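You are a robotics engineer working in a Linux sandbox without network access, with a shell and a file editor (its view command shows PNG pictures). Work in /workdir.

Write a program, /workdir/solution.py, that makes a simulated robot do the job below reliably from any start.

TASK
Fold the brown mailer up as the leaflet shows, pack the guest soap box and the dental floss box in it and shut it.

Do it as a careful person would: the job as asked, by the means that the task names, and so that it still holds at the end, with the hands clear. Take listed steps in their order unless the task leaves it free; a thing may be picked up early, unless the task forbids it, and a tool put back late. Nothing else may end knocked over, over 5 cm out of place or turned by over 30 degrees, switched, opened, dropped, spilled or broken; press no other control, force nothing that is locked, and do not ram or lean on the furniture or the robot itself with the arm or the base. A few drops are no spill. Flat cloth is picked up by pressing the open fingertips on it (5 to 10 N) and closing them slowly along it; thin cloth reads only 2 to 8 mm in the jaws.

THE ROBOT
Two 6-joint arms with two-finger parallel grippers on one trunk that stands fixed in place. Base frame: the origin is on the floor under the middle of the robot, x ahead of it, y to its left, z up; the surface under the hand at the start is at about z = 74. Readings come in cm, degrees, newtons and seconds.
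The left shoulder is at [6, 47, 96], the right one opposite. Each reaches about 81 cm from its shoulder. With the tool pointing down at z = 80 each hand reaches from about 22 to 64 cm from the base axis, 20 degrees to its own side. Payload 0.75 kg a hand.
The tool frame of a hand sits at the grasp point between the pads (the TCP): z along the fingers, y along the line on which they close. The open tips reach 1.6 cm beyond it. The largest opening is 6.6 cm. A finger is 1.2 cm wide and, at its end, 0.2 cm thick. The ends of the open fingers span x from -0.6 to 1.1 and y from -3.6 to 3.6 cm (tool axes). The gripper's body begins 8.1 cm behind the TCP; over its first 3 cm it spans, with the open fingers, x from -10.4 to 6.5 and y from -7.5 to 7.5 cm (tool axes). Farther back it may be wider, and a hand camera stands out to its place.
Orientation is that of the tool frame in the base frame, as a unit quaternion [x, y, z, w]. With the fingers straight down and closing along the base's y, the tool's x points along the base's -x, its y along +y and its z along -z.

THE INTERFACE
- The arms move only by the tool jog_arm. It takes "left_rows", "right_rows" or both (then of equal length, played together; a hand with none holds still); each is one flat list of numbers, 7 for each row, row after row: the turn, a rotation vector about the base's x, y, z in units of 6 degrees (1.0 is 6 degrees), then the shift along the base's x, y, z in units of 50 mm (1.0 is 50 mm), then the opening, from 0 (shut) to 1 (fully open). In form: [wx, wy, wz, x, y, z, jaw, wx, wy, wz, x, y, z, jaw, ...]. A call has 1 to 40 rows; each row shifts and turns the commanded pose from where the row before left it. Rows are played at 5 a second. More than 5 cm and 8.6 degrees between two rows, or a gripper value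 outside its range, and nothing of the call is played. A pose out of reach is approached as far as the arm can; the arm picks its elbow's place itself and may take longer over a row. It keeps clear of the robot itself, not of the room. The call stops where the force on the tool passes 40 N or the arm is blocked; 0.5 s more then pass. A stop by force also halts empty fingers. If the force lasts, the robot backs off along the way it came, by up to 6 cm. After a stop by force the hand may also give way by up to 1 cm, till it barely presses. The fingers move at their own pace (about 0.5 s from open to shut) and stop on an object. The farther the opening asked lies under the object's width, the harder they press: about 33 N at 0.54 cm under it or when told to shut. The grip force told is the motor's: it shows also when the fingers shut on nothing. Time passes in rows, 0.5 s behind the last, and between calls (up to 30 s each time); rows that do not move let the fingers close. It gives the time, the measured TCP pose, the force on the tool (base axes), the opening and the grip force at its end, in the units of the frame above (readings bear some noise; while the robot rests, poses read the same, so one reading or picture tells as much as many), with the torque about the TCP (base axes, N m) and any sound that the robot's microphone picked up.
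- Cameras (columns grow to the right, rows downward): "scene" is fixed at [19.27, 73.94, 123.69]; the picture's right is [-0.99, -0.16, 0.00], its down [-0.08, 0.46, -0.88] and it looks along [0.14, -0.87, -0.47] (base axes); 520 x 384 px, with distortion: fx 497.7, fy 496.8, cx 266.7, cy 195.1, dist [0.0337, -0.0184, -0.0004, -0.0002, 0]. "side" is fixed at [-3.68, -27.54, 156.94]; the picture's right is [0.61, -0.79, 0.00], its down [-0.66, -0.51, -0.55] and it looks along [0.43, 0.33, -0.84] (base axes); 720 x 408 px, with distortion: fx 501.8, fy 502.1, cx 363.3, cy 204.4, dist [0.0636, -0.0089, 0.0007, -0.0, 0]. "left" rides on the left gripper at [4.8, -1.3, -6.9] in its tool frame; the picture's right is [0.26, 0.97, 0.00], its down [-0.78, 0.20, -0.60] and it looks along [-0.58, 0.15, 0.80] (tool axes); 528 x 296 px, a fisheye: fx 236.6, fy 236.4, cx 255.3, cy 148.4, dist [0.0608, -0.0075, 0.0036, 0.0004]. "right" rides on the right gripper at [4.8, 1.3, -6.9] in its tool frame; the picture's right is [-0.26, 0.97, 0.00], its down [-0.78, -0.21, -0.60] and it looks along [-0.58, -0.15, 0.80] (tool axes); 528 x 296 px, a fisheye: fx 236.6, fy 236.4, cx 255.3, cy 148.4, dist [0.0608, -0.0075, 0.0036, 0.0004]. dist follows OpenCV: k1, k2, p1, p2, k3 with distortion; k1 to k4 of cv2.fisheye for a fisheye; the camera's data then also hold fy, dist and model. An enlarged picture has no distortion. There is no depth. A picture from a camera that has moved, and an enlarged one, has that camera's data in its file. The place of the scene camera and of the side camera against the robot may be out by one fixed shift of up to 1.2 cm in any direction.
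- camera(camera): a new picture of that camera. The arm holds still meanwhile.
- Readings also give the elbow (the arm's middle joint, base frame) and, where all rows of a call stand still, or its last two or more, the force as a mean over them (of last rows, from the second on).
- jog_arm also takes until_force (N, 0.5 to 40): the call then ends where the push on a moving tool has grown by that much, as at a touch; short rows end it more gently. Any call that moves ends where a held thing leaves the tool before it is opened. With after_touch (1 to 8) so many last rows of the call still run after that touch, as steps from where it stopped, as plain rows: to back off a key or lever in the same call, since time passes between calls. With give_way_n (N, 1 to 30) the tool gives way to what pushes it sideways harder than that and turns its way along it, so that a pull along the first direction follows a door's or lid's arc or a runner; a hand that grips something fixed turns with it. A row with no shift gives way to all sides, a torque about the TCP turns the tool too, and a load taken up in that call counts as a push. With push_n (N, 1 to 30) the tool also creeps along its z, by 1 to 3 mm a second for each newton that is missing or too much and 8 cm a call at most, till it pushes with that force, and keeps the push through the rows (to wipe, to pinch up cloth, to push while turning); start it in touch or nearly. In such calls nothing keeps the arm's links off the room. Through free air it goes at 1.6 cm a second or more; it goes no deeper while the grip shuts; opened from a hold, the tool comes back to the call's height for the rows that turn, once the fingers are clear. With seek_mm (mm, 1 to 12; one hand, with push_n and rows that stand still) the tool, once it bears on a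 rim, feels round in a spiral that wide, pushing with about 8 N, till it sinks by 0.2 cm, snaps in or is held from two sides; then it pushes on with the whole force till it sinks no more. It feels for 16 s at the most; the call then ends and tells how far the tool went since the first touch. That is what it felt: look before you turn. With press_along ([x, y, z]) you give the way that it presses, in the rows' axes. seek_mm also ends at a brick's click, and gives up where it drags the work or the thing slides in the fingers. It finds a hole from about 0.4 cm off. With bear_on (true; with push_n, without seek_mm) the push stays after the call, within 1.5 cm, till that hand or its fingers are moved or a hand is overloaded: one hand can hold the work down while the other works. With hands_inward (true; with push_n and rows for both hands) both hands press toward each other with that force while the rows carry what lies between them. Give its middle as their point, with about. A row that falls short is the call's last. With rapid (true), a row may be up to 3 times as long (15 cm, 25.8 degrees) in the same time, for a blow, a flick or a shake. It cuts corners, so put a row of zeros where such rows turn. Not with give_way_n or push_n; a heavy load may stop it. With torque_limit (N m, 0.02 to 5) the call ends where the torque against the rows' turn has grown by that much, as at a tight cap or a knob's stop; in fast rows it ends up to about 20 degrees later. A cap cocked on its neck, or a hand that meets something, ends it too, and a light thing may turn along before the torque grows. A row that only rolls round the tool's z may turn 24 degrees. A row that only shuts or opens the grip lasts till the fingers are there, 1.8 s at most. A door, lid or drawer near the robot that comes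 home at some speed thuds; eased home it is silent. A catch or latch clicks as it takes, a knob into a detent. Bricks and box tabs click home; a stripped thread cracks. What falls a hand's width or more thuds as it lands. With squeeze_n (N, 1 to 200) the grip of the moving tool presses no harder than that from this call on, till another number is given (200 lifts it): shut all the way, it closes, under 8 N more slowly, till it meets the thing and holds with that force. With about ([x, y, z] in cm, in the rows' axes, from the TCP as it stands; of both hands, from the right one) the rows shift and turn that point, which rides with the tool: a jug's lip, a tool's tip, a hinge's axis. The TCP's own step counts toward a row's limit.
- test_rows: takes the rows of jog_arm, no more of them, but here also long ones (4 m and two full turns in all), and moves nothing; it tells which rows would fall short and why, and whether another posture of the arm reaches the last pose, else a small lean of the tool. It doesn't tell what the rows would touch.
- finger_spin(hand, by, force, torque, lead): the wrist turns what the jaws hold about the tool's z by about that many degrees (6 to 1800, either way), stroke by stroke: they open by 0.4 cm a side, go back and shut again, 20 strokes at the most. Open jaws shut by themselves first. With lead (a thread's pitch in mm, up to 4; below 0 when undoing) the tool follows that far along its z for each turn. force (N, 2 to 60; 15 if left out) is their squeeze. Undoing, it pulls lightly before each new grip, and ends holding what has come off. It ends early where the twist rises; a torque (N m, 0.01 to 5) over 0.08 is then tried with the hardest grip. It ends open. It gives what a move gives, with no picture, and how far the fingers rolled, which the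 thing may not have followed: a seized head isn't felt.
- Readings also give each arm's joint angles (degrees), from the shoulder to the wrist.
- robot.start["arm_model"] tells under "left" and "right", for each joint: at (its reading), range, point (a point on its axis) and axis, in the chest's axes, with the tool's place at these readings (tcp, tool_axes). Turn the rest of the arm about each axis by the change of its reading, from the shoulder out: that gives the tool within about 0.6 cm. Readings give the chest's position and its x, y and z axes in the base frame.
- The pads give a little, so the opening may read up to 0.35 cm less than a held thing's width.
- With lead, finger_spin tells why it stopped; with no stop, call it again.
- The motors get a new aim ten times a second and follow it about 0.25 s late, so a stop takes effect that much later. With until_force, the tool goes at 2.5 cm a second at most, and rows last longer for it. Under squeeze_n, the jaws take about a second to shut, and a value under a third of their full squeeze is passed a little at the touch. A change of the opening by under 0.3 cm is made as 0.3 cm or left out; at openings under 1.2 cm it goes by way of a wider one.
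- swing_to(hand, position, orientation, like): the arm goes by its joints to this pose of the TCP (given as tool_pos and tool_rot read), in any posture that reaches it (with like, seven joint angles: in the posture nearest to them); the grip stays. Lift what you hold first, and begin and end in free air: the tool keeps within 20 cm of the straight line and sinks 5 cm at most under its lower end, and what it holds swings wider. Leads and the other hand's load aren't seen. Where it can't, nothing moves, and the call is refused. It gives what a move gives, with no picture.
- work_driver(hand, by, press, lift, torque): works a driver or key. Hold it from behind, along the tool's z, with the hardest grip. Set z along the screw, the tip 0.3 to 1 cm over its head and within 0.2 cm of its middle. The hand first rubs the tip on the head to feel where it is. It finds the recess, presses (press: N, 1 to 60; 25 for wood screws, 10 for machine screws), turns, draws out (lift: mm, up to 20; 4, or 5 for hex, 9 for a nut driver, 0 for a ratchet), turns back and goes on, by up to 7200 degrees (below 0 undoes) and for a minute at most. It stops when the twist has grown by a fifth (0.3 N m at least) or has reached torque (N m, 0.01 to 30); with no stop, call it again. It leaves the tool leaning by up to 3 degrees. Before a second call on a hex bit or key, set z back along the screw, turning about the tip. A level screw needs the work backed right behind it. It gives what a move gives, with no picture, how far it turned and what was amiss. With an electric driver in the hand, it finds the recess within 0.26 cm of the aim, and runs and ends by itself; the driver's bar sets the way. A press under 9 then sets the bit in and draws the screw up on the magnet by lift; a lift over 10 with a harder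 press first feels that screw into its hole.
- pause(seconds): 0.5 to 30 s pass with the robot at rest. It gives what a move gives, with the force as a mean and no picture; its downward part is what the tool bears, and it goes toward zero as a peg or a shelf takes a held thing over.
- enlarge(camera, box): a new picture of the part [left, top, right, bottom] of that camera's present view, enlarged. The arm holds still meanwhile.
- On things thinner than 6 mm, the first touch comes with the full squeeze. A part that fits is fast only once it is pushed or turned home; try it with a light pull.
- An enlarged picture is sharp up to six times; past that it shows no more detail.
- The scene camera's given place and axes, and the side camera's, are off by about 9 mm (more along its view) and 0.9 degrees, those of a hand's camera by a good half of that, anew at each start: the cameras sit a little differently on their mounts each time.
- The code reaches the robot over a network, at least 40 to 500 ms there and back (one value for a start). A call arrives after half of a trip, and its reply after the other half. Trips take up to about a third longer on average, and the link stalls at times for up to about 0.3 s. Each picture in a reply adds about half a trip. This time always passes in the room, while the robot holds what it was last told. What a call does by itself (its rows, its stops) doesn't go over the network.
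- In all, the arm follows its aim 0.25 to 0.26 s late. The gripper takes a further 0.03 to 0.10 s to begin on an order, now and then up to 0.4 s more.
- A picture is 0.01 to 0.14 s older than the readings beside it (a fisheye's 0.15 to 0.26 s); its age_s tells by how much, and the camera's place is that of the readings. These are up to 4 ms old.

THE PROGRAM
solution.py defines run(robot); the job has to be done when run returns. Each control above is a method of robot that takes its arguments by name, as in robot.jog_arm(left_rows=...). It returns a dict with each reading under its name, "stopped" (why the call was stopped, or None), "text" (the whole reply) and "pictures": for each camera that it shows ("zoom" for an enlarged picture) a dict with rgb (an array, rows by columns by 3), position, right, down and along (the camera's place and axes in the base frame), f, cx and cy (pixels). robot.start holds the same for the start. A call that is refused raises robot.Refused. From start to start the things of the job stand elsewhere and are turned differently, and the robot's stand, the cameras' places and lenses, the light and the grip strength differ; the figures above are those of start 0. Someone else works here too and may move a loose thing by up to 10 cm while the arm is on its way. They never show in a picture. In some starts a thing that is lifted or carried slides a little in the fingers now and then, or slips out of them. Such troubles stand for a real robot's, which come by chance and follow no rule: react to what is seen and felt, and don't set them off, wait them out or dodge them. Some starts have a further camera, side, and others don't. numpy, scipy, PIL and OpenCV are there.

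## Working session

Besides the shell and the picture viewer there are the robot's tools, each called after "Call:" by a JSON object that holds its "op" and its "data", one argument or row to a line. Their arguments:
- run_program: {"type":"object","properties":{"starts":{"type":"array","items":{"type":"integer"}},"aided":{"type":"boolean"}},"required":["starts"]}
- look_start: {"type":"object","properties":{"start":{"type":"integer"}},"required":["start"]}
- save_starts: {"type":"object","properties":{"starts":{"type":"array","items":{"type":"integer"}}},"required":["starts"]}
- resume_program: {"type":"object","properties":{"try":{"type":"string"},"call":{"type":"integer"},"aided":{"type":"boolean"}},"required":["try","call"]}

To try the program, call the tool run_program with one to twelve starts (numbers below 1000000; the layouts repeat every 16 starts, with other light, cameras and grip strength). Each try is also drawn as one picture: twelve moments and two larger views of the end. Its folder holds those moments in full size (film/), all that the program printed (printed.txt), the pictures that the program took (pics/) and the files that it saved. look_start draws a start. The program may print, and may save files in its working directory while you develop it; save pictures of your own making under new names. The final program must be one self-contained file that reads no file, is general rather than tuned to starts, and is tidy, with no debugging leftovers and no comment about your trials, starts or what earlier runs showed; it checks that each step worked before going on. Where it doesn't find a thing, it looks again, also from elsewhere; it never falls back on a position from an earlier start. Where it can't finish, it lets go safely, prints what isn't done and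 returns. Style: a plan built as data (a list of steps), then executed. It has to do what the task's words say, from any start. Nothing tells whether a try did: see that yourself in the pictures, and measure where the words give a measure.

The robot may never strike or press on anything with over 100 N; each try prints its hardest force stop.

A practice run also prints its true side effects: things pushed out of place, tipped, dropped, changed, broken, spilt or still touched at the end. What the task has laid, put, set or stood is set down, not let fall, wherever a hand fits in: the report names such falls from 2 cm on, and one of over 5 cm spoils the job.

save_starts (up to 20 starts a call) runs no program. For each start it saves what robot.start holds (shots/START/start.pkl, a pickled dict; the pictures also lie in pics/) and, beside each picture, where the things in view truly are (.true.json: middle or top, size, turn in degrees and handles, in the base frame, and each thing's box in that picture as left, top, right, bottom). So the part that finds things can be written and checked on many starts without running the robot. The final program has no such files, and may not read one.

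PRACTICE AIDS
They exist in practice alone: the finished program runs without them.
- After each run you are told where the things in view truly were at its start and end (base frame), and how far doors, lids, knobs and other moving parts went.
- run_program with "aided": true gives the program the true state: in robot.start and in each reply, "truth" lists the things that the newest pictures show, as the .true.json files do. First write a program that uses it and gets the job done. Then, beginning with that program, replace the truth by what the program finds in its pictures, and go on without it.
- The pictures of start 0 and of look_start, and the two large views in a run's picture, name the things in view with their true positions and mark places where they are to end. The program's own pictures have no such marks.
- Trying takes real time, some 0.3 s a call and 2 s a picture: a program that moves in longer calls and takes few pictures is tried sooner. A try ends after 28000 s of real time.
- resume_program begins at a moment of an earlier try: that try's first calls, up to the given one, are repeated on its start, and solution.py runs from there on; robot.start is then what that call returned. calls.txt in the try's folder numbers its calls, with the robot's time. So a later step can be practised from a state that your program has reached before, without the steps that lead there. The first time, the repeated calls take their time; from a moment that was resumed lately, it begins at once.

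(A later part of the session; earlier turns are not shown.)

```bash
cd /workdir && cat src/c_vision.py && cat src/d_steps.py
```

```text
# ---------------------------------------------------------------- seeing

CALIBRATION_DOUBT = np.tile(np.r_[[1.5] * 6, [0.4] * 3, [0.5] * 3], 2)     # per hand: joints, camera place, turn
VIEW_DOUBT = np.r_[[0.06] * 3, [0.2] * 3]
CLEAR_SIGHT = vec(-0.72, 0, 0.69)                                          # tool axes: over the fingertips


def depth_inside(outline, points):
    """How far points lie inside a convex outline (below 0 outside)."""
    sides = np.roll(outline, -1, 0) - outline
    normals = np.c_[sides[:, 1], -sides[:, 0]] / np.linalg.norm(sides, axis=1)[:, None]
    return ((outline * normals).sum(1) - points[..., :2] @ normals.T).min(-1)


def blank_edges(gap=0.5):
    """Points along the blank's cut edges: place, outward normal and panel number."""
    found = []
    for number, panel in enumerate(PANELS.values()):
        for a, b in zip(panel['outline'], np.roll(panel['outline'], -1, 0)):
            length, along = np.linalg.norm(b - a), unit(b - a)
            count, out = max(1, int((length - 0.2) / gap)), vec(along[1], -along[0])
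            for k in range(count):
                u, v = place = a + along * (length / 2 + (k - (count - 1) / 2) * gap)
                free = all(depth_inside(p['outline'], place + 0.05 * out) < 0 for p in PANELS.values())
                tab, notch = abs(u) < 1.2 and abs(v) > 20, u < -10 and abs(v) < 1.4
                if free and not tab and not notch:
                    found.append((u, v, *out, number))
    for s in (1, -1):
        found += [(u, s * v, 0, s * out, 0) for u in (-0.6, -0.2, 0.2, 0.6) for v, out in ((8, 1), (8.44, -1))]
        found += [(out * 1.07, s * 8.22, -out, 0, 0) for out in (1, -1)]
    found = np.array(found)
    return np.c_[found[:, :2], np.full(len(found), CARD / 2)], np.c_[found[:, 2:4], 0 * found[:, 0]], \
        found[:, 4].astype(int)


def carried_by(crease, panel):
    return panel is not None and (panel == crease or carried_by(crease, PANELS[panel]['parent']))


EDGE_PLACE, EDGE_OUT, EDGE_PANEL = blank_edges()
EDGE_CARRIED = np.array([[carried_by(crease, panel) for crease in CREASES] for panel in PANELS])[EDGE_PANEL]


def sample(image, pixels):
    pixels = pixels.astype(np.float32).reshape(len(pixels), -1, 2)
    return cv2.remap(image, pixels[..., 0], pixels[..., 1], cv2.INTER_LINEAR, borderMode=cv2.BORDER_CONSTANT)


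def ramp(values, low, high):
    return np.clip((values - low) / (high - low), 0, 1)


class View:
    """A picture, where it was taken from, and what its colours say."""

    def __init__(self, picture, hand=None, reading=None):
        self.picture, self.hand, self.reading = picture, hand, reading
        self.place = vec(*picture['position'])
        left, _, right = np.linalg.svd(np.stack([picture[key] for key in ('right', 'down', 'along')], 1))
        self.axes = left @ right
        self.nudge = np.zeros(6)
        if hand:
            tcp, tool = forward(hand, reading)[:2]
            self.mount = ((self.place - tcp) @ tool, tool.T @ self.axes)
        red, green, blue = np.moveaxis(cv2.GaussianBlur(picture['rgb'].astype(np.float32), (0, 0), 0.8) + 4, 2, 0)
        self.warmth, self.yellowness, self.light = np.log(red / green), np.log(green / blue), np.log(red + 15)
        self.card = ramp(self.warmth, -0.08, 0.1) * ramp(self.warmth + self.yellowness, 0.22, 0.38) \
            * ramp(self.yellowness, 0.1, 0.2)
        self.table = (self.warmth < -0.05) & (self.yellowness > 0.07)
        grey = cv2.blur(np.abs(red - green) + np.abs(green - blue), (3, 3)) < 0.22 * green + 2
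        robot = cv2.morphologyEx((grey & (green < 95)).astype(np.uint8), cv2.MORPH_OPEN, np.ones((7, 7)))
        self.open = cv2.erode(1 - robot, np.ones((7, 7)), borderValue=0).astype(np.float32)

    def locate(self, calibration):
        """Places a hand's camera by the arm's joint offsets and the camera's own."""
        tcp, self.tool, self.joint_axes, self.joint_places = forward(self.hand, self.reading + calibration[:6])
        own = calibration[6:] + self.nudge
        self.place = tcp + self.tool @ (self.mount[0] + own[:3])
        self.axes = self.tool @ from_rotvec(own[3:]) @ self.mount[1]

    def project(self, points):
        picture = self.picture
        x, y, z = np.moveaxis((points - self.place) @ self.axes, -1, 0)
        if picture.get('model') == 'fisheye':
            radius = np.hypot(x, y) + 1e-9
            angle = np.arctan2(radius, z)
            scale = angle * np.polyval([*picture['dist'][::-1], 1], angle ** 2) / radius
        else:
            z = np.maximum(z, 0.01)
            k1, k2 = picture.get('dist', (0, 0))[:2]
            scale = np.polyval([k2, k1, 1], np.minimum((x * x + y * y) / z ** 2, 1.5)) / z
        return np.stack([picture['f'] * x * scale + picture['cx'],
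                         picture.get('fy', picture['f']) * y * scale + picture['cy']], -1)


class Edges:
    """The mailer's cut edges as one view should show them."""

    def __init__(self, view, frames):
        axes, shifts = (np.array(part) for part in zip(*frames.values()))
        own = axes[EDGE_PANEL]
        middle = np.einsum('nij,nj->ni', own, EDGE_PLACE) + shifts[EDGE_PANEL]
        out = np.einsum('nij,nj->ni', own, EDGE_OUT)
        face = own[:, :, 2] * np.sign(((view.place - middle) * own[:, :, 2]).sum(1))[:, None]
        points = middle + face * CARD / 2
        distance = np.linalg.norm(points - view.place, axis=1)
        rays = (points - view.place) / distance[:, None]
        hidden, backed = np.zeros((2, len(points)), bool)
        for number, panel in enumerate(PANELS.values()):
            eye, local = (view.place - shifts[number]) @ axes[number], rays @ axes[number]
            reach = (CARD / 2 - eye[2]) / (local[:, 2] + 1e-9)
            within = depth_inside(panel['outline'], eye + local * reach[:, None])
            met = (within > -0.25) & (reach > 0) & (EDGE_PANEL != number)
            hidden |= met & (reach < distance - 0.1)
            backed |= met
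        pixels = view.project(points)
        self.index = np.nonzero(~hidden & (sample(view.open, pixels)[:, 0] > 0.5) & ((rays * face).sum(1) < -0.12))[0]
        self.points, self.pixels, self.backed, out, face = (
            part[self.index] for part in (points, pixels, backed, out, face))
        slopes = np.stack([(view.project(self.points + 0.01 * e) - self.pixels) / 0.01 for e in np.eye(3)], -1)
        along = np.einsum('nij,nj->ni', slopes, np.cross(out, face))
        self.along = along / np.linalg.norm(along, axis=1)[:, None]
        across = self.along[:, ::-1] * (1, -1)
        self.across = across * np.sign(np.einsum('ni,nij,nj->n', across, slopes, out))[:, None]
        self.pull = np.einsum('ni,nij->nj', self.across, slopes)
        self.cut_shows = -(self.pull * face).sum(1) * CARD > 0.8
        self.view, self.frames = view, frames

    def strength(self, reach):
        """How much each place across each edge looks like that edge, in steps of a pixel."""
        steps = np.arange(-reach - 5, reach + 6)
        pixels = self.pixels[:, None] + self.across[:, None] * steps[None, :, None]
        light, card, free = (sum(sample(image, pixels + k * self.along[:, None]) for k in (-1.5, 0, 1.5)) / 3
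                             for image in (self.view.light, self.view.card, self.view.open))

        def at(values, offset):
            return values[:, 5 + offset:len(steps) - 5 + offset]

        darker = (at(light, -1) - at(light, 1)) / 0.25
        shade = np.where(self.cut_shows[:, None], np.maximum(darker, 0), np.abs(darker) * 0.7)
        colour = np.maximum(at(card, -1) - at(card, 1), 0) * 1.5
        outline = np.where(self.backed[:, None], 1, 1 - 0.75 * at(card, 5))
        return (shade + colour) * outline * at(card, -3) * np.minimum(at(free, -2), at(free, 2))

    def misfit(self, doubt):
        """How many pixels farther out each edge is seen, looking as far as its doubt asks, and how clearly."""
        reach = int(min(2.5 * doubt.max(), 45)) + 2
        strength, steps = self.strength(reach), np.arange(-reach, reach + 1)
        before, here, after = strength[:, :-2], strength[:, 1:-1], strength[:, 2:]
        liking = np.tanh(here) * (here >= before) * (here > after) * (here > 0.35) \
            * np.exp(-0.5 * (steps[1:-1] / (1.5 * doubt[:, None])) ** 2)
        best = (np.arange(len(here)), liking.argmax(1))
        bend = np.minimum(before[best] - 2 * here[best] + after[best], -1e-6)
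        return steps[1:-1][best[1]] + 0.5 * (before[best] - after[best]) / bend * (liking[best] > 0), \
            np.tanh(here[best]) * (liking[best] > 0.05)

    def swing(self, axes, places):
        """Pixels that each edge moves outward per degree about each of some axes."""
        return np.radians(np.cross(self.points, self.pull) @ axes.T - self.pull @ np.cross(axes, places).T)

    def by_mailer(self):
        axes = np.array([UP] + [self.frames[name][0] @ PANELS[name]['axis'] for name in CREASES])
        places = np.array([own @ PANELS[name]['pivot'] + shift for name, (own, shift) in self.frames.items()])
        swing = self.swing(axes, places)
        return np.c_[self.pull[:, :2], swing[:, 0], swing[:, 1:] * EDGE_CARRIED[self.index]]

    def by_calibration(self):
        view = self.view
        return -np.c_[self.swing(view.joint_axes, view.joint_places), self.pull @ view.tool,
                      self.swing(view.tool.T, np.tile(view.place, (3, 1)))]


def hand_slice(hand, first=0):
    return slice(first, first + 12) if hand == 'left' else slice(first + 12, first + 24)


def fit_mailer(views, guess, doubt, calibration, calibration_doubt=1e-3):
    """Fits the mailer (and the calibration, if in doubt) to the edges in some views.

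    Returns the mailer, the calibration, and the share of the edges that are seen where they should be."""
    size = len(guess.state)
    prior = np.r_[guess.state, calibration, np.zeros(6 * len(views))]
    spread = np.r_[doubt, np.broadcast_to(calibration_doubt, 24), np.tile(VIEW_DOUBT, len(views))]
    values, mailer = prior.copy(), guess.copy()
    for width in (1, 1, 0.7, 0.5, 0.35, 0.25, 0.15, 0.08, 0.04, 0.02):
        normal, pull, agree = np.diag(spread ** -2.), (prior - values) / spread ** 2, []
        mailer.state = values[:size].copy()
        frames, seen = mailer.frames(), []
        for k, view in enumerate(views):
            own = slice(size + 24 + 6 * k, size + 30 + 6 * k)
            view.nudge = values[own].copy()
            view.locate(values[hand_slice(view.hand, size)])
            edges = Edges(view, frames)
            if len(edges.index):
                slopes = np.zeros((len(edges.index), len(values)))
                slopes[:, :size] = edges.by_mailer()
                slopes[:, hand_slice(view.hand, size)] = edges.by_calibration()
                slopes[:, own] = slopes[:, hand_slice(view.hand, size)][:, 6:]
                leeway = np.minimum(width * np.linalg.norm(slopes * spread, axis=1), 18) + 1
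                seen.append((slopes, leeway, *edges.misfit(leeway)))
        if not seen:
            return guess, calibration, 0.0
        slopes, leeway, misfit, clear = map(np.concatenate, zip(*seen))
        step = np.zeros(len(values))
        for scale in (2, 1.2, 0.8, 0.8):
            weights = clear / (0.4 * leeway + 0.6) ** 2 / (1 + ((misfit - slopes @ step) / (scale * leeway)) ** 2) ** 2
            step = np.linalg.solve(normal + slopes.T @ (slopes * weights[:, None]), pull + slopes.T @ (weights * misfit))
        values += step
    mailer.state = values[:size].copy()
    return mailer, values[size:size + 24], np.mean((clear > 0) & (np.abs(misfit) < 1.5))


def table_grid(gap):
    """Points on the table's top in front of the robot, as rows of equal x."""
    x, y = np.meshgrid(np.arange(0, 95, gap), np.arange(-70, 70, gap), indexing='ij')
    return np.stack([x, y, np.full(x.shape, TABLE + CARD)], -1)


def search_blank(views):
    """The place of the flat blank that best explains where the views show card, and how well (up to 1)."""
    grid = table_grid(1.0)
    votes = np.array([[sample(image, view.project(grid)) for image in ((2 * view.card - 1) * view.open, view.open)]
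                      for view in views]).sum(0)
    evidence = cv2.copyMakeBorder(votes[0] / np.maximum(votes[1], 1), 32, 32, 32, 32, cv2.BORDER_CONSTANT)
    best = (-1, None)
    for heading in range(-180, 180, 4):
        shape = np.zeros((65, 65), np.float32)
        for panel in PANELS.values():
            outline = panel['outline'] @ rot_z(heading)[:2, :2].T + 32
            cv2.fillConvexPoly(shape, np.round(outline[:, ::-1] * 16).astype(np.int32), 1, shift=4)
        pattern = 2 * shape - cv2.dilate(shape, np.ones((7, 7)))
        _, score, _, (column, row) = cv2.minMaxLoc(cv2.matchTemplate(evidence, pattern, cv2.TM_CCORR))
        if score / np.abs(pattern).sum() > best[0]:
            best = (score / np.abs(pattern).sum(), Mailer(*grid[row, column, :2], heading))
    return best[::-1]


def doubts(place=0.5, heading=2.0, creases=2.0, special=None):
    doubt = np.r_[place, place, heading, np.full(len(CREASES), creases)]
    for crease, degrees in (special or {}).items():
        doubt[3 + CREASES.index(crease)] = degrees
    return doubt


class Eyes:
    """The hand cameras, and what has been learnt about them and the arms."""

    def __init__(self, robot, arms):
        self.robot, self.arms = robot, arms
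        self.calibration = np.zeros(24)

    def view(self, hand):
        view = View(self.robot.camera(camera=hand)['pictures'][hand], hand, self.arms[hand].reading)
        view.locate(self.calibration[hand_slice(hand)])
        return view

    def calibrate(self, views, guess):
        mailer, self.calibration, share = fit_mailer(views, guess, doubts(1.5, 4, 0.01), np.zeros(24), CALIBRATION_DOUBT)
        for hand in SIDE:
            self.arms[hand].correct(self.calibration[hand_slice(hand)][:6])
        return mailer, share


# ---------------------------------------------------------------- the steps

def pointing(heading, dip, roll=0, lean=0):
    """Tool axes in the mailer's frame, as for the left hand.

    heading 0 points to the lid and 90 inward, dip 90 is straight down; roll 0 has the hand camera
    underneath; lean then tips the whole hand toward the robot."""
    return rot_y(-lean) @ rot_z(-heading) @ rot_y(90 + dip) @ rot_z(roll)


class Job:
    def __init__(self, robot):
        self.arms = Arms(robot)
        self.eyes = Eyes(robot, self.arms)
        self.mailer = None

    # -------- helpers

    def aim(self, hand, point, axes, opening, finger=0, force=(0, 0, 0), mailer=None, **more):
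        """A pose given in the mailer's frame as for the left hand, mirrored for the right one."""
        mailer = mailer or self.mailer
        s, frame = SIDE[hand], mailer.axes
        mirror = np.diag([1, s, 1])
        return Aim(mailer.at(*mirror @ point), frame @ mirror @ axes @ mirror, opening, s * finger,
                   frame @ mirror @ force, **more)

    def seen_by(self, hand, panel, u, v, z, mailer=None):
        """Where a point of the flat blank is in the mailer's frame, both mirrored for the right hand."""
        s, mailer = SIDE[hand], mailer or self.mailer
        return mailer.local(mailer.point(panel, u, s * v, z)) * (1, s, 1)

    def obstacles(self):
        frames = self.mailer.frames()
        points = np.vstack([PANEL_POINTS[name] @ axes.T + shift for name, (axes, shift) in frames.items()])
        return np.c_[points, np.full(len(points), 0.3)]

    def travel(self, paths):
        self.arms.travel(paths, self.obstacles())

    def follow(self, hand, path, settle_at=None, **options):
        """Travels to the path's first pose and goes through the others."""
        self.travel({hand: path})
        if settle_at is not None:
            if settle_at:
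                self.arms.stroke({hand: path[1:settle_at + 1]})
            self.arms.settle(hand)
        rest = path[(settle_at or 0) + 1:]
        if rest:
            self.arms.stroke({hand: rest}, **options)

    def look(self, **expected):
        self.mailer = self.eyes.track(self.mailer)

    def pin(self, hand, u, v, dip=60, force=14, roll=0, lean=0):
        """Presses the card down at one place."""
        axes = pointing(90, dip, roll, lean)
        on = self.aim(hand, (u, v, CARD + 0.5 * abs(axes[2, 0])), axes, 0)
        self.follow(hand, [on.backed(4).moved(3 * UP), on.moved(0.8 * UP), on.but(force=-force * UP, rows=4)], 1)

    def pin_middle(self, hand):
        self.pin(hand, 0.3, 2.5, dip=70, roll=60, lean=12)

    def fold_ear(self, hand, wall):
        s = 1 if wall == 'back' else -1
        ear, shape = f'{hand} {wall} ear', self.mailer.copy()

        def at(angle, opening=0.0, behind=0.15, **more):
            shape[ear] = angle
            point = self.seen_by(hand, ear, s * 7.5, EAR_HINGE + 3.3, CARD / 2 - behind, shape)
            return self.aim(hand, point, pointing(90, 33), opening, -s, **{'pace': 0.8, **more})

        start = min(self.mailer[ear], 60)
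        path = [at(start, behind=2).backed(4), at(start, behind=2, pace=1.5)]
        path += [at(angle) for angle in np.linspace(start + 10, 80, 4)]
        path += [at(80, 5.2, rows=3), at(100, 5.2), at(120, 4.6), at(135, 3.8), at(141, 2.2, rows=4)]
        self.follow(hand, path)
        self.arms.wait(6)
        self.arms.stroke({hand: [at(135, 4.2, rows=2), at(110, 5.2), at(80, 5.2), at(70, 5.2).backed(4, pace=2)]})

    def unpin(self, hand):
        on = self.arms[hand].aim.but(force=(0, 0, 0), rows=1)
        self.arms.stroke({hand: [on.moved(0.8 * UP, rows=3), on.backed(5).moved(3 * UP, pace=3)]})

    def flick(self, hand, hinge, heading, length, angle=45, dip=65):
        """Lifts a flap off the table by a fingertip pushed on its edge, and lets it spring back part way."""
        out = rot_z(-heading) @ (-1, 0, 0)
        axes = pointing(heading, dip, -90)

        def at(radius, degrees, lift=0.0, force=(0, 0, 0), **more):
            along = out * cos(degrees) + UP * sin(degrees)
            return self.aim(hand, vec(*hinge, lift) + radius * along, axes, 5, 1, force, **more)

        path = [at(length + 1, 0, 3), at(length + 0.8, 0, 0.7), at(length + 0.7, 0, 0, -2 * UP, rows=3),
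                at(length - 0.15, 0, 0, -2 * UP - 6 * out, rows=5)]
        path += [at(length - 0.15, a, 0.1, -4 * (out * cos(a) + UP * sin(a)), pace=0.4)
                 for a in np.linspace(angle / 5, angle, 5)]
        path += [at(length + 1.5, angle - 10, 0.1)]
        self.follow(hand, path, 1)

    def sight(self, hand, axes, target, distance, mailer=None):
        """The pose from which a hand's camera sees a place in the mailer's frame over its fingertips."""
        camera = vec(*target) - axes @ CLEAR_SIGHT * distance
        return self.aim(hand, camera + axes @ (TIP - (4.8, -1.3, -6.9)), axes, FULL_OPEN, mailer=mailer)

    def views_from(self, axes, target, distance, mailer=None):
        self.travel({hand: [self.sight(hand, axes, target, distance, mailer)] for hand in SIDE})
        self.arms.wait(0.5)
        return [self.eyes.view(hand) for hand in SIDE]

    def survey(self):
        for hand in SIDE:
            self.arms.anchor(hand)
        first = [View(picture) for picture in self.arms.robot.start['pictures'].values()]
        self.mailer = Mailer(34, 0, 0)
        views = self.views_from(pointing(90, 90), (2, 0, 0), 40)
        self.mailer, match = search_blank(first + views)
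        x, y, _ = self.mailer.at(4, 0, 0)
        middle = Mailer(np.clip(x, 34, 42), np.clip(y, -7, 7), 0)
        for axes, target, distance in [(pointing(90, 72, 65), (-3, 6, 0), 21), (pointing(90, 88), (0, 7, 0), 19),
                                       (pointing(100, 55, -20), (2, 0, 5), 22), (pointing(100, 50, -90), (9, 5, 0), 22),
                                       (pointing(90, 75, -70), (5, 7, 0), 22), (pointing(30, 75, -50), (4, 12, 0), 22)]:
            views += self.views_from(axes, target, distance, middle)
        self.mailer, share = self.eyes.calibrate(views, self.mailer)

    def flick_ear(self, hand):
        self.pin(OTHER[hand], 7.5, 2, dip=65)
        self.flick(hand, (7.5, EAR_HINGE), 90, 4.71, angle=55)
        self.unpin(OTHER[hand])

    def twist_ear(self, hand):
        self.pin(OTHER[hand], -3.4, 7.2, dip=37, force=20)
        ear, shape = hand + ' back ear', self.mailer.copy()

        def at(back, bend, opening, radius=2.2, **more):
            shape['back'], shape[ear] = back, bend
            point = self.seen_by(hand, ear, 8, EAR_HINGE + radius, 0, shape)
            point[2] = max(point[2], 0.5)
            return self.aim(hand, point, pointing(90, 46, -90, back), opening, 1, **more)

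        path = [at(0, 0, 5, 6.5).moved(2.5 * UP), at(0, 0, 5, 6), at(0, 0, 5, 3.2), at(0, 30, 4, pace=0.6),
                at(0, 42, 0, rows=4), at(0, 42, 0, rows=2)]
        path += [at(back, 42, 0) for back in (20, 40, 58)]
        self.follow(hand, path, 1)
        self.arms.wait(3)
        self.arms.stroke({hand: [at(40, 42, 0), at(26, 42, 0), at(26, 20, 5, rows=3), at(26, 20, 5).backed(5)]})

    # -------- steps

    def raise_back(self, hand):
        start = self.mailer['back']

        def at(angle, v=6.8, behind=0.15, **more):
            point = vec(HALF_DEPTH, v, CARD / 2) + rot_y(-angle) @ (4.6, 0, -behind)
            point[2] = max(point[2], 0.6)
            return self.aim(hand, point, pointing(95, 32, np.interp(angle, (15, 140), (-90, 15))), 6.6, 1, **more)

        path = [at(start, 16, 1.2), at(start, 13, 1.2), at(start, behind=1.2)]
        path += [at(angle, pace=0.7) for angle in np.linspace(start + 10, 125, 8)]
        path += [at(151, force=(-3, 0, -8), rows=5)]
        self.follow(hand, path, 1)
        self.arms.wait(9)
        self.arms.stroke({hand: [at(angle) for angle in (125, 100, 80, 60)] + [at(60, 17, pace=3)]})
        self.unpin(OTHER[hand])

    def drag(self, x, y, heading):
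        paths = {}
        for hand in SIDE:
            on = self.aim(hand, (-1, 14, CARD + 0.2), pointing(90, 62), 0)
            paths[hand] = [on.moved(3 * UP), on.moved(0.8 * UP), on.but(force=-5 * UP, rows=3)]
        start = self.mailer.state[:3].copy()
        for part in np.linspace(0.25, 1, 4):
            self.mailer.state[:3] = start + part * (vec(x, y, heading) - start)
            for hand in SIDE:
                paths[hand].append(self.aim(hand, (-1, 14, CARD + 0.2), pointing(90, 62), 0, force=-5 * UP, pace=1))
        for path in paths.values():
            path += [path[-1].moved(UP, force=(0, 0, 0), rows=3), path[-1].moved(4 * UP, force=(0, 0, 0), pace=3)]
        self.travel(paths)
        self.arms.stroke({hand: path[1:] for hand, path in paths.items()})

    def flick_front(self, hand):
        self.pin(OTHER[hand], 1.6, 7.2, dip=37, force=18)
        self.flick(hand, (-HALF_DEPTH, -2.8), 0, 5.75, dip=70)

    def raise_front(self, hand):
        start = self.mailer['front']

        def at(angle, radius=4.4, behind=0.15, **more):
            point = vec(-HALF_DEPTH, -2.6, CARD / 2) + rot_y(angle) @ (-radius, 0, -behind)
            point[2] = max(point[2], 0.45)
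            axes = pointing(10, np.interp(angle, (20, 80), (70, 58)), -90)
            return self.aim(hand, point, axes, np.interp(angle, (60, 110), (6.6, 0)), 1, **more)

        path = [at(0, 7).moved(3 * UP), at(0, 6.7), at(0, 5)]
        path += [at(angle, pace=0.7) for angle in np.linspace(start + 5, 125, 8)]
        path += [at(148, force=(3, 0, -8), rows=5)]
        self.follow(hand, path, 1)
        self.arms.wait(9)
        self.arms.stroke({hand: [at(angle) for angle in (125, 100, 80)] + [at(65, 8, pace=3)]})
        self.unpin(OTHER[hand])

    def flick_side(self, hand):
        self.flick(hand, (-2.6, 15), 90, 5.85)

    def roll_side(self, hand):
        shape = self.mailer.copy()

        def at(outer, roll, swing, opening=0.0, radius=3.6, **more):
            shape[hand + ' outer'], shape[hand + ' top'], shape[hand + ' inner'] = outer, roll * 0.52, roll * 0.48
            point = self.seen_by(hand, hand + ' inner', -0.5, 15.31 + radius, 0, shape)
            point[2] = max(point[2], 0.8)
            axes = pointing(90, 44 + 46 * min(1, 1.3 * swing), 90 * swing, 14 * np.clip(2 * swing - 0.6, 0, 1))
            return self.aim(hand, point, axes, opening, 1, **{'pace': 1, **more})

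        path = [at(0, 0, 0, radius=7.5).moved(3 * UP), at(0, 0, 0, radius=7), at(0, 0, 0, radius=4.4),
                at(10, 28, 0), at(35, 35, 0), at(55, 45, 0.1), at(72, 52, 0.3), at(84, 60, 0.6)]
        finish = [at(86, 62, 1), at(86, 62, 1, 6.6, rows=3), at(90, 90, 1, 6.6),
                  at(90, 110, 1, 6.6), at(90, 130, 1, 6), at(90, 150, 1, 4.5)]
        pinch = self.aim(hand, (-0.5, 8.5, 2), pointing(90, 90, 90, 14), 3.5)
        finish += [pinch, pinch.but(opening=0.3, rows=6), pinch.but(opening=0.3, rows=4)]
        self.travel({hand: path + finish})
        self.arms.stroke({hand: path[1:]})
        self.unpin(OTHER[hand])
        self.stand_by(OTHER[hand])
        self.arms.stroke({hand: finish})
        self.arms.stroke({hand: [pinch.but(rows=3), pinch.backed(7)]})

    def stand_by(self, hand):
        self.travel({hand: [self.aim(hand, (-4, 19, 12), pointing(100, 45, 0), 6.6)]})


def panel_points(outline, gap=1.5):
    """Points spread over a panel."""
    low, high = outline.min(0), outline.max(0)
    grid = corners(*[np.linspace(a, b, int((b - a) / gap) + 2) for a, b in zip(low, high)], (CARD / 2,))
    inside = [cv2.pointPolygonTest(outline.astype(np.float32), tuple(p[:2]), True) > -0.2 for p in grid]
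    return np.vstack([grid[inside], np.c_[outline, np.full(len(outline), CARD / 2)]])


PANEL_POINTS = {name: panel_points(panel['outline']) for name, panel in PANELS.items()}

PLAN = [('flick_ear', 'left'), ('twist_ear', 'left'), ('raise_back', 'left'), ('drag', 40.5, 0, 0),
        ('flick_front', 'left'), ('raise_front', 'left'),
        ('pin_middle', 'left'), ('fold_ear', 'right', 'front'), ('fold_ear', 'right', 'back'), ('unpin', 'left'), ('stand_by', 'left'),
        ('pin_middle', 'right'), ('fold_ear', 'left', 'front'), ('fold_ear', 'left', 'back'),
        ('flick_side', 'left'), ('roll_side', 'left'), ('pin_middle', 'left'),
        ('flick_side', 'right'), ('roll_side', 'right')]
```

```bash
cd /workdir && cat sim/lsim.py && cat sim/dev.py
```

```text
# local replica of the robot + mailer, for prototyping only
import numpy as np, mujoco, cv2, pickle, sys
from scipy.spatial import ConvexHull
exec(open('/workdir/src/a_model.py').read())
LAY={0:(27.7,3.2,-115,43,25.8,35.5,-22.6),1:(32.8,1,-114,45.9,35.8,29.4,-27.3),2:(34.9,-9.3,-129,39.8,27.1,32.8,-36.1),3:(43.6,0.8,-157,67.2,34.4,26.8,-20),4:(28,-10.1,-110,40.8,23.8,49.5,-33.3),5:(33.5,3.7,-78,43.1,23.4,38.7,-28.7),6:(32.1,-5,-96,46.5,18.6,26.6,-31.5),7:(30.2,-1.9,-87,42.1,24.3,35.5,-29.1),8:(33.1,7.1,-77,53.9,39,34.6,-19.8),9:(34.1,-5.6,-97,51.6,15.1,39.5,-30.1),10:(32.9,-10.9,-54,41.5,24.1,32.9,-35.7),11:(34.4,-5.4,-62,41.8,21.6,37.5,-50.4),12:(34.1,-6.1,-87,43.4,26.5,46.2,-27),13:(37.3,-2.1,-58,39.4,23.9,35.4,-27),14:(36.5,-8.7,-126,43.9,28.7,46.5,-39.4),15:(37.5,-8,-113,44.5,18,40.9,-38.6),
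 -1:(33,0,-90,46,38,44,-38)}
def S(v,k=0.01): return ' '.join('%.6g'%(x*k) for x in np.ravel(v))
class Refused(Exception): pass
class Sim:
    Refused=Refused
    def __init__(s,layout=-1,seed=0,noise=1.0,**kw):
        rng=s.rng=np.random.default_rng(seed); s.noise=noise; U=lambda a,b:(a+b)/2+(rng.uniform(a,b)-(a+b)/2)*(noise>0)
        P=s.P=dict(k=U(0.45,0.8),mu_f=U(0.8,1.1),mu_c=U(0.35,0.6),mu_t=U(0.4,0.7),set0=0.49,set1=0.6,dens=U(0.04,0.06),sag=U(0.175,0.215)); P.update(kw)
        L=LAY[layout]; meshes=[]; s.shapes={}
        def geom(V,col,extra=''):
            n='g%d'%len(meshes); V=np.asarray(V,float); meshes.append(''); s.shapes[n]=(V,col)
            lo,hi=V.min(0),V.max(0)
            if len(V)==8 and np.all((np.abs(V-lo)<1e-9)|(np.abs(V-hi)<1e-9)): return f'<geom name="{n}" type="box" pos="{S((lo+hi)/2)}" size="{S((hi-lo)/2)}" {extra}/>'
            meshes[-1]=f'<mesh name="{n}" vertex="{S(V)}"/>'
            return f'<geom name="{n}" type="mesh" mesh="{n}" {extra}/>'
        arms='';act='';eq='';ex=''
        s.K=np.array([200,270,210,60,110,30.]); FR=np.array([0.25,2.0,1.55,0.1,0.2,0.06]); s.play=np.array([0.03,0.34,0.05,0.12,0.1,0.1])*U(0.7,1.3)
        for h,sg in SIDE.items():
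            z=-sg; fr=FR*U(0.85,1.15); D=s.K*0.07; A=[0.3,0.4,0.3,0.05,0.08,0.02]; col=(60,60,64) if sg>0 else (75,60,60)
            J=lambda i,ax:f'<joint name="{h}{i}" axis="{ax}" frictionloss="{fr[i]}" damping="{D[i]}" armature="{A[i]}" solimpfriction="0.999 0.9999 0.001" solreffriction="0.004 1"/>'
            ct=f'contype="{2 if sg>0 else 4}" conaffinity="{5 if sg>0 else 3}" priority="2"'; c2=ct+' friction="0.6"'
            I=lambda m,p:f'<inertial pos="{S(p)}" mass="{m}" diaginertia="{m*.003} {m*.003} {m*.003}"/>'
            e=rot_y(ELBOW_BEND)[:,2]*UPPER_ARM; parts=hand_parts(h,0)
            fing=''.join(f'<body name="{h}_finger{i}" gravcomp="1">{I(0.05,(0,0,-5))}<joint name="{h}f{i}" type="slide" axis="0 {d} 0" range="-0.001 0.033" damping="150" armature="1"/>{geom(parts[i],col,ct+" condim=%r friction=%r"%("4","%g 0.003"%P["mu_f"]))}</body>' for i,d in((0,1),(1,-1)))
            arms+=f'''<body name="{h}_waist" pos="{S(shoulder(h))}" gravcomp="1">{I(.5,(0,0,0))}{J(0,f"0 0 {z}")}<body name="{h}_upper" gravcomp="1">{I(.8,e*.6)}{J(1,"0 1 0")}{geom(np.vstack([corners((-2,2),(-3,3),(0,)),corners((-2,2),(-3,3),(0,))+e]),col,c2)}
<body name="{h}_fore" pos="{S(e)}" gravcomp="1">{I(.4,(0,0,12))}{J(2,"0 1 0")}{geom(corners((-2,2),(-2.5,2.5),(0,20)),col,c2)}<body name="{h}_roll" pos="0 0 0.30" gravcomp="1">{I(.3,(0,0,-4))}{J(3,f"0 0 {z}")}{geom(corners((-2,2),(-3.5,3.5),(-10,1.5)),col,c2)}
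<body name="{h}_wrist" gravcomp="1">{I(.2,(0,0,4))}{J(4,"0 1 0")}{geom(corners((-3.7,1.7),(-2.5,2.5),(0,3)),col,c2)}<body name="{h}_hand" pos="0 0 {WRIST_TO_TCP/100}" gravcomp="1">{I(.5,(0,0,-11))}{J(5,f"0 0 {z}")}{"".join(geom(p,col,c2) for p in parts[2:])}{fing}</body></body></body></body></body></body>'''
            act+=''.join(f'<position joint="{h}{i}" kp="{s.K[i]}"/>' for i in range(6))+f'<position joint="{h}f0" kp="24000" forcerange="-66 66"/>'
            eq+=f'<joint joint1="{h}f0" joint2="{h}f1" solref="0.004 1" solimp="0.99 0.999 0.001"/>'
        cc=f'density="{P["dens"]/CARD*1000}" friction="{P["mu_c"]}"'
        def slab(poly,col=(190,150,100)): return geom([(u,v,z) for u,v in poly for z in(0,CARD)],col,cc)
        rect=lambda a,b,c,d:[(a,c),(b,c),(b,d),(a,d)]
        def body(n):
            p=PANELS[n]; kids=''.join(body(k) for k in PANELS if PANELS[k]['parent']==n)
            if n=='bottom':
                g=slab(rect(-5.15,5.15,-8,8))+''.join(slab(rect(*r)) for t in(1,-1) for r in((-5.15,-1.07,t*8,t*8.82),(1.07,5.15,t*8,t*8.82),(-1.07,1.07,t*8.44,t*8.82)))
                return f'<body name="bottom" pos="{S((L[0],L[1],74.001))}" euler="0 0 {np.radians(L[2]+90)}"><joint name="m" type="free" armature="0.00002"/>{g}{kids}</body>'
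            o=p['outline']; on=np.abs((o-p['pivot'][:2])@np.array([-p['axis'][1],p['axis'][0]]))<1e-6; ln=np.ptp(o[on]@p['axis'][:2]); k=P['k']*ln/100
            col=(205,140,90) if 'ear' in n else (200,170,90) if 'wing' in n or n=='tuck' else (175,150,115) if 'inner' in n else (190,150,100)
            if n!='front': g=slab(o,col)
            if n=='front': g=slab(rect(-10.9,-5.15,1.15,8.49))+slab(rect(-10.9,-5.15,-1.15,-8.49))+slab(rect(-10.0,-5.15,-1.15,1.15))
            if 'inner' in n: t=np.sign(o[0,1]); g+=slab(rect(-.9,.9,t*20.85,t*21.15),col)
            return f'<body name="{n}"><joint name="{n}" pos="{S(p["pivot"])}" axis="{S(p["axis"],1)}" range="{np.radians(P.get("low",-30))} {np.radians(140)}" stiffness="{k}" damping="{k*0.03}" frictionloss="{k*0.023}" armature="0.00002" solimplimit="0.99 0.999 0.001" solreflimit="0.004 1" solimpfriction="0.99 0.999 0.001" solreffriction="0.004 1"/>{g}{kids}</body>'
        items=''
        for n,xy,sz,m,col in(('soap',L[3:5],(6.8,4.4,1.8),0.04,(235,150,180)),('floss',L[5:7],(5.2,4,1.7),0.018,(110,170,235))):
            items+=f'<body name="{n}" pos="{S((*xy,74+sz[2]/2))}" euler="0 0 {rng.uniform(-3,3)}"><freejoint name="{n}"/>{geom(corners(*[(-a/2,a/2) for a in sz]),col,"mass=%r friction=%r"%(str(m),"0.5"))}</body>'
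        lx=P.get('leaf',L[0]+31)
        world=f'<geom name="table" type="plane" pos="0 0 0.74" size="2 2 .1" friction="{P["mu_t"]}" priority="1"/>'+geom(corners((20,85),(-60,60),(72,74)),(105,135,105),'contype="0" conaffinity="0"')
        world+='<body name="platform">'+geom(corners((-10,17.5),(-60,60),(60,84)),(90,90,90),'contype="0" conaffinity="6"')+'</body><body name="leaflet">'+geom([(lx+a+(z-74)*0.45,y,z) for a in(0,.5) for y in(-21,21) for z in(74,101)],(230,230,220))+'</body>'
        mail=body('bottom')
        for h in SIDE: ex+=f'<exclude body1="{h} outer" body2="{h} inner"/>' if P.get('exc') else ''
        xml=f'''<mujoco><compiler angle="radian"/><option timestep="0.002" integrator="implicitfast" cone="elliptic" impratio="10"><flag multiccd="enable"/></option>
<default><geom solref="0.005 1" solimp="0.98 0.999 0.0005"/></default><asset>{"".join(meshes)}</asset><worldbody>{world}{arms}{mail}{items}</worldbody><contact>{ex}</contact><equality>{eq}</equality><actuator>{act}</actuator></mujoco>'''
        m=s.m=mujoco.MjModel.from_xml_string(xml); d=s.d=mujoco.MjData(m)
        s.qa={h:m.joint(h+'0').qposadr[0] for h in SIDE}; s.ca={'left':0,'right':7}; s.ha=np.array([m.joint(n).qposadr[0] for n in CREASES])
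        s.off={h:rng.normal(0,1,6)*np.array([.08,.06,.08,.15,.15,.3])*noise for h in SIDE}
        s.st=dict(cmd={},q={},jaw={},lag={},back={},grip={},sq={},hist={})
        for h,p in(('left',(39.6,24.7,104)),('right',(39,-14.7,97.7))):
            s.st['cmd'][h]=(np.array(p),rot_y(180)); q=inverse(h,*s.st['cmd'][h])[0][0]; s.st['q'][h]=q; s.st['jaw'][h]=1.; s.st['lag'][h]=q.copy(); s.st['back'][h]=q.copy(); s.st['grip'][h]=0.033; s.st['sq'][h]=33; s.st['hist'][h]=[np.r_[q,1]]*6
            d.qpos[s.qa[h]:s.qa[h]+8]=np.r_[np.radians(q+s.off[h]),.033,.033]
        s.film=[]; s.events={}; s.tag=''; s.maxF=0; s.calls=0; s.faces=None
        mujoco.mj_forward(m,d); s.wait(1); s.start=s.read()
    def save(s): return dict(st=pickle.dumps(s.st),qpos=s.d.qpos.copy(),qvel=s.d.qvel.copy(),spring=s.m.qpos_spring.copy(),t=s.d.time,ctrl=s.d.ctrl.copy())
    def load(s,z): s.st=pickle.loads(z['st']); s.d.qpos[:]=z['qpos']; s.d.qvel[:]=z['qvel']; s.m.qpos_spring[:]=z['spring']; s.d.time=z['t']; s.d.ctrl[:]=z['ctrl']; s.film=[]; mujoco.mj_forward(s.m,s.d)
    def sag(s,h):
        d=s.d; w=d.body(h+'_roll').xpos; t=d.body(h+'_hand').xipos; e=d.body(h+'_fore').xpos; o=shoulder(h)/100; a=unit((w-o)[:2])
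        return np.r_[0,s.P['sag']*9.81*((0.82*(e-o)+0.45*(w-o)+0.8*(t-o))[:2]@a),0,0,0,0]
    def tick(s):
        st=s.st; d=s.d; m=s.m
        for h in SIDE:
            H=st['hist'][h]; H.append(np.r_[st['q'][h],st['jaw'][h]]); a=H.pop(0)
            st['lag'][h]+=(a[:6]-st['lag'][h])*0.3; st['back'][h]=np.clip(st['back'][h],st['lag'][h]-s.play,st['lag'][h]+s.play)
            c=s.ca[h]; d.ctrl[c:c+6]=np.radians(st['back'][h]+s.off[h]+s.sag(h))
            st['grip'][h]+=np.clip(a[6]*0.033-(0.002 if a[6]<0.01 else 0)-st['grip'][h],-.0013,.0013); d.ctrl[c+6]=st['grip'][h]; m.actuator_forcerange[c+6]=(-2*min(33,st['sq'][h]),66)
        mujoco.mj_step(m,d,10)
        th=d.qpos[s.ha]; r=m.qpos_spring[s.ha]; r=np.maximum(r,s.P['set0']*th); m.qpos_spring[s.ha]=r+np.maximum(0,s.P['set1']*th-r)*0.02/3.5
        n=int(round(d.time/0.02))
        if n%10==0: s.film.append((d.time,s.tag,d.qpos.copy()))
        if n%5==0:
            f=np.zeros(6); B=m.geom_bodyid[d.contact.geom]
            for i in np.nonzero((B>2).any(1)&(B<19).any(1)&((B>2)&(B<19)).any(1))[0]:
                a,b=m.body(B[i,0]).name,m.body(B[i,1]).name; mujoco.mj_contactForce(m,d,i,f)
                k=(s.tag,)+tuple(sorted((a.rstrip('01'),b.rstrip('01')))); e=s.events.setdefault(k,[d.time,0]); e[1]=max(e[1],f[0])
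    def wait(s,t):
        for _ in range(int(round(t/0.02))): s.tick()
    def joints(s,h): return np.degrees(s.d.qpos[s.qa[h]:s.qa[h]+6])-s.off[h]
    def wrench(s,h):
        q=s.joints(h); p,R,ax,pt=forward(h,q); a=s.qa[h]; tau=-s.d.actuator_force[s.ca[h]:s.ca[h]+6]+s.m.dof_damping[a:a+6]*s.d.qvel[a:a+6]
        Jt=np.c_[np.cross(ax,(p-pt)/100),ax*0.1]; w=np.linalg.solve(Jt.T@Jt+1e-4*np.eye(6),Jt.T@tau); return w[:3],w[3:]*0.1
    def read(s,stopped=None):
        r=dict(clock=s.d.time,stopped=stopped,text='',pictures={})
        for h in SIDE:
            q=s.joints(h); p,R,_,_=forward(h,q); F,T=s.wrench(h); a=s.qa[h]
            r.update({h+'_tool_pos':p.round(2).tolist(),h+'_tool_rot':Rotation.from_matrix(R).as_quat().round(3).tolist(),h+'_wrist_force':(F+s.rng.normal(0,.4,3)).round(1).tolist(),h+'_wrist_torque':T.round(2).tolist(),h+'_grip_width':round(max(0,s.d.qpos[a+6:a+8].sum()*100),2),h+'_gripper_force':round(abs(s.d.actuator_force[s.ca[h]+6])/2,1),h+'_joint angles':np.insert(q,2,0).round(1).tolist()})
        return r
    def aim(s,h,p,R):
        sets,short=inverse(h,p,R); q0=s.st['q'][h]; q=min((q0+wrap(q-q0) for q in sets),key=lambda q:np.abs(q-q0).sum()); qc=np.clip(q,JOINT_LOW-3,JOINT_HIGH+3)
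        if short>0.05 or np.abs(q-qc).max()>0.5: e=s.events.setdefault((s.tag,h,'LIMIT%d'%(np.abs(q-qc).argmax() if short<=0.05 else 9)),[s.d.time,0]); e[1]=max(e[1],short,np.abs(q-qc).max())
        return qc
    def pause(s,seconds): s.wait(seconds+0.2); return s.read()
    def jog_arm(s,left_rows=None,right_rows=None,squeeze_n=None):
        rows={h:np.reshape(r,(-1,7)) for h,r in(('left',left_rows),('right',right_rows)) if r is not None}; s.calls+=1
        n={len(r) for r in rows.values()}; assert len(n)==1; n=n.pop(); assert 1<=n<=40
        for r in rows.values():
            if np.linalg.norm(r[:,:3],axis=1).max()*6>8.6 or np.linalg.norm(r[:,3:6],axis=1).max()>1 or r[:,6].min()<0 or r[:,6].max()>1: raise Refused('row too long')
        s.wait(0.1); st=s.st; stopped=None
        for h in rows:
            if squeeze_n: st['sq'][h]=squeeze_n
        for i in range(n):
            q0={h:st['q'][h].copy() for h in rows}; q1={}
            for h,r in rows.items():
                p,R=st['cmd'][h]; st['cmd'][h]=(p+r[i,3:6]*5,from_rotvec(r[i,:3]*6)@R); q1[h]=s.aim(h,st['cmd'][h][0]+s.rng.normal(0,.06,3)*s.noise,from_rotvec(s.rng.normal(0,.25,3)*s.noise)@st['cmd'][h][1]) if np.abs(r[i,:6]).max()>1e-3 else q0[h]; st['jaw'][h]=r[i,6]
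            N=max(10,int(max(np.abs(q1[h]-q0[h]).max() for h in rows)/2.5))
            for k in range(N):
                for h in rows: st['q'][h]=q0[h]+(q1[h]-q0[h])*(k+1)/N
                s.tick()
                if k%5==4:
                    for h in rows:
                        F=np.linalg.norm(s.wrench(h)[0]); s.maxF=max(s.maxF,F)
                        if F>40: stopped=f'stopped in row {i+1} ({h} hand): the force on the tool passed its limit'
                if stopped: break
            if stopped:
                s.events[(s.tag,'STOP',stopped[:32])]=[s.d.time,40]
                for h in SIDE: q=s.joints(h)-s.sag(h); st['q'][h]=q; st['cmd'][h]=forward(h,q)[:2]
                break
        s.wait(0.5); r=s.read(stopped); s.wait(0.1); return r
    def swing_to(s,hand,position,orientation,like=None):
        st=s.st; st['cmd'][hand]=(np.array(position),Rotation.from_quat(orientation).as_matrix()); q0=st['q'][hand].copy()
        if like is not None: st['q'][hand]=np.delete(like,2)
        q1=s.aim(hand,*st['cmd'][hand]); N=max(15,int(np.abs(q1-q0).max()))
        for k in range(N): st['q'][hand]=q0+(q1-q0)*(k+1)/N; s.tick()
        s.wait(0.7); return s.read()
    def truth(s):
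        b=s.d.body('bottom'); R=b.xmat.reshape(3,3)
        return np.r_[b.xpos[:2]*100,np.degrees(np.arctan2(R[1,0],R[0,0])),np.degrees(s.d.qpos[s.ha])]
    def item(s,n):
        b=s.d.body(n); R=b.xmat.reshape(3,3); return np.r_[b.xpos*100,np.degrees(np.arctan2(R[1,0],R[0,0])),np.degrees(np.arccos(min(1,R[2,2])))]
    def render(s,qpos,at,az,el,half,W=330,H=280):
        m=s.m
        if s.faces is None:
            s.faces=[]; s.d2=mujoco.MjData(m)
            for n,(V,col) in s.shapes.items():
                E=np.unique(ConvexHull(V).equations.round(4),axis=0); fs=[]
                for e in E:
                    i=np.nonzero(np.abs(V@e[:3]+e[3])<0.02)[0]; fs.append((e[:3],i))
                s.faces.append((m.geom(n).bodyid[0],V,np.array(col),fs))
        d=s.d2; d.qpos[:]=qpos; mujoco.mj_kinematics(m,d)
        f=-vec(cos(az)*cos(el),sin(az)*cos(el),sin(el)); r=vec(-sin(az),cos(az),0); C=np.stack([r,np.cross(f,r),f],1); k=W/2/half
        W2,H2,k=W*2,H*2,k*2; im=np.full((H2,W2,3),235,np.uint8); Z=np.full((H2,W2),1e9,np.float32)
        for b,V,col,fs in s.faces:
            if b in(1,2) and (f[0]>0.3 if b==1 else f[0]<-0.3): continue
            R=d.xmat[b].reshape(3,3); X=((V@R.T+d.xpos[b]*100)-at)@C*k+(W2/2,H2/2,0)
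            for n,i in fs:
                nw=R@n; n=nw@C
                if n[2]>-1e-3: continue
                x=X[i]; lo=np.maximum(np.floor(x[:,:2].min(0)),0).astype(int); hi=np.minimum(np.ceil(x[:,:2].max(0))+1,(W2,H2)).astype(int)
                if (hi<=lo).any(): continue
                M=np.zeros((hi[1]-lo[1],hi[0]-lo[0]),np.uint8); poly=cv2.convexHull(((x[:,:2]-lo)*8).round().astype(np.int32)); cv2.fillConvexPoly(M,poly,1,shift=3); cv2.polylines(M,[poly],True,2,1,shift=3)
                z=np.clip(x[0,2]-(n[0]*(np.arange(lo[0],hi[0],dtype=np.float32)-x[0,0])[None]+n[1]*(np.arange(lo[1],hi[1],dtype=np.float32)-x[0,1])[:,None])/n[2],x[:,2].min(),x[:,2].max())
                Zs=Z[lo[1]:hi[1],lo[0]:hi[0]]; w=(M>0)&(z<Zs); Zs[w]=z[w]; c=np.minimum(255,col*(0.75+0.25*nw@vec(.3,.45,.84)-0.25*n[2])); I=im[lo[1]:hi[1],lo[0]:hi[0]]; I[w]=c; I[w&(M==2)]=c*0.45
        return cv2.resize(im,(W,H),interpolation=cv2.INTER_AREA)
if __name__=='__main__':
    import time
    s=Sim(); t=time.time(); s.wait(5); print(time.time()-t,s.d.ncon,s.start,[s.m.body(i).name for i in range(s.m.nbody)])
    t=time.time(); im=s.render(s.d.qpos,vec(35,0,80),200,30,45,800,500); print(time.time()-t); cv2.imwrite('/workdir/view/a.png',im[...,::-1])
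# dev.py FROM TO [seed=..] [film=n] [view=az,el;az,el] [t=a,b] [half=..] [at=u,v,z] [P overrides]
import sys,os,pickle
sys.path.insert(0,'/workdir/sim')
from lsim import *
np.set_printoptions(precision=1,suppress=True,linewidth=200)
for f in('b_motion','d_steps'): exec(compile(open(f'/workdir/src/{f}.py').read(),f'/workdir/src/{f}.py','exec'))
class Eyes:
    def __init__(s,robot,arms): s.sim=robot
    def track(s,m=None,*a,**k):
        m=Mailer(0,0,0); m.state=s.sim.truth()+s.sim.rng.normal(0,1,3+len(CREASES))*np.r_[.08,.08,.3,[1.5]*len(CREASES)]*s.sim.noise; return m
    def item(s,n): t=s.sim.item(n); return t[[0,1,3]]+s.sim.rng.normal(0,1,3)*(.1,.1,1.5)*s.sim.noise
def short(t): return 'M %.1f %.1f %.0f | '%tuple(t[:3])+' '.join('%s=%.0f'%(''.join(w[0] for w in n.split()) if ' ' in n else n,a) for n,a in zip(CREASES,t[3:]) if abs(a)>2.5)
def state(job): return pickle.dumps(({h:vars(a) for h,a in job.arms.arms.items()},{k:v for k,v in vars(job).items() if k not in('arms','eyes')}))
def restore(job,z):
    A,J=pickle.loads(z)
    for h in SIDE: vars(job.arms[h]).update(A[h])
    vars(job).update(J)
def go(a,b,seed=0,noise=1,save=True,quiet=False,layout=-1,**kw):
    sim=Sim(layout,seed,noise,**kw); job=Job(sim)
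    if a>0: z=pickle.load(open(f'/workdir/sim/snap{a}.pkl','rb')); sim.load(z[0]); restore(job,z[1])
    for i in range(a,b+1):
        st=PLAN[i]; sim.tag='%d'%i; job.mailer=job.eyes.track(); n0=len(sim.film)
        try: getattr(job,st[0])(*st[1:])
        except Failed as e: print('FAILED',repr(e))
        if not quiet:
            print(i,st,'t=%.0f'%sim.d.time,short(sim.truth()))
            if len(sim.film)>n0:
                T=np.degrees([f[2][sim.ha] for f in sim.film[n0:]]); print('     max',short(np.r_[0,0,0,T.max(0)*(T.max(0)>T[-1]+8)])[13:])
            print('    ','; '.join('%s/%s %.0fN@%.0f'%(k[1],k[2],v[1],v[0]) for k,v in sim.events.items() if k[0]==sim.tag).replace('left','L').replace('right','R').replace('_finger','f'))
        if save: pickle.dump((sim.save(),state(job)),open(f'/workdir/sim/snap{i+1}.pkl','wb'))
    return sim,job
def film(sim,n,views,t=None,half=17,at=(0,0,6),cols=6,W=230,H=200):
    F=[f for f in sim.film if t is None or t[0]<=f[0]<=t[1]]; a=sim.m.joint('m').qposadr[0]
    Q=np.array([f[2] for f in F]); e=np.cumsum(np.r_[0,np.abs(np.diff(Q[:,sim.ha],axis=0)).max(1).clip(0,0.1)+0.1*np.abs(np.diff(Q[:,:16],axis=0)).max(1)+1e-5])
    cells=[]
    for k in np.searchsorted(e,np.linspace(e[-1]/n/2,e[-1],n)):
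        f=F[min(k,len(F)-1)]; im=np.vstack([sim.render(f[2],np.r_[f[2][a:a+2]*100,74]+at,az,el,half,W,H) for az,el in views]); cv2.putText(im,'%s %.1f'%(f[1],f[0]),(3,12),0,0.4,(200,0,0),1); im[:,-1]=255; im[-2:]=255; cells.append(im)
    while len(cells)%cols: cells.append(cells[0]*0)
    cv2.imwrite('/workdir/view/a.png',np.vstack([np.hstack(cells[i:i+cols]) for i in range(0,len(cells),cols)])[...,::-1])
def trace(sim,h,t0,t1,every=1):
    d=mujoco.MjData(sim.m); last=None
    for t,tag,q in [f for f in sim.film if t0<=f[0]<=t1][::every]:
        if last is not None and np.abs(q-last).max()<2e-3: continue
        last=q; d.qpos[:]=q; mujoco.mj_kinematics(sim.m,d); b=d.body('bottom'); B=b.xmat.reshape(3,3); yaw=np.degrees(np.arctan2(B[1,0],B[0,0]))
        T=[((d.body(h+'_finger%d'%i).xpos*100+d.body(h+'_hand').xmat.reshape(3,3)@TIP-np.r_[b.xpos[:2]*100,74])@rot_z(yaw)) for i in(0,1)]
        print('%.1f'%t,*['(%.2f %.2f %.2f)'%tuple(x) for x in T[:1+(np.linalg.norm(T[0]-T[1])>.2)]],short(np.r_[b.xpos[:2]*100,yaw,np.degrees(q[sim.ha])*(np.abs(q[sim.ha]-sim.film[0][2][sim.ha])>.05)]),'tilt %.0f'%np.degrees(np.arccos(min(1,B[2,2]))) if B[2,2]<.9995 else '')
if __name__=='__main__':
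    kw={k:eval(v) for k,v in(x.split('=') for x in sys.argv[3:])}; fk={k:kw.pop(k) for k in('t','half','at','cols','W','H') if k in kw}; n=kw.pop('film',0); views=np.reshape(kw.pop('view',(200,30)),(-1,2)); seeds=kw.pop('seeds',None); tr=kw.pop('tr',None)
    a,b=int(sys.argv[1]),int(sys.argv[2])
    if seeds:
        from multiprocessing import Pool
        def one(sd):
            sim,job=go(a,b,seed=sd,save=False,quiet=True,**kw); bad=[k for k,v in sim.events.items() if 'STOP' in k or 'LIMIT' in k[2] or (not any('finger' in x for x in k) and v[1]>3)]
            return '%d k%.2f f%.2f c%.2f t%.2f '%(sd,*[sim.P[k] for k in('k','mu_f','mu_c','mu_t')])+short(sim.truth())+' '+' '.join('/'.join(k)[:30] for k in bad)
        for r in Pool(2).imap(one,range(1,seeds+1)): print(r)
    else:
        sim,job=go(a,b,save=kw.pop('save','seed' not in kw),**kw)
        if tr: trace(sim,['right','left'][tr[0]],*tr[1:])
        if n: film(sim,n,views,**fk)
```

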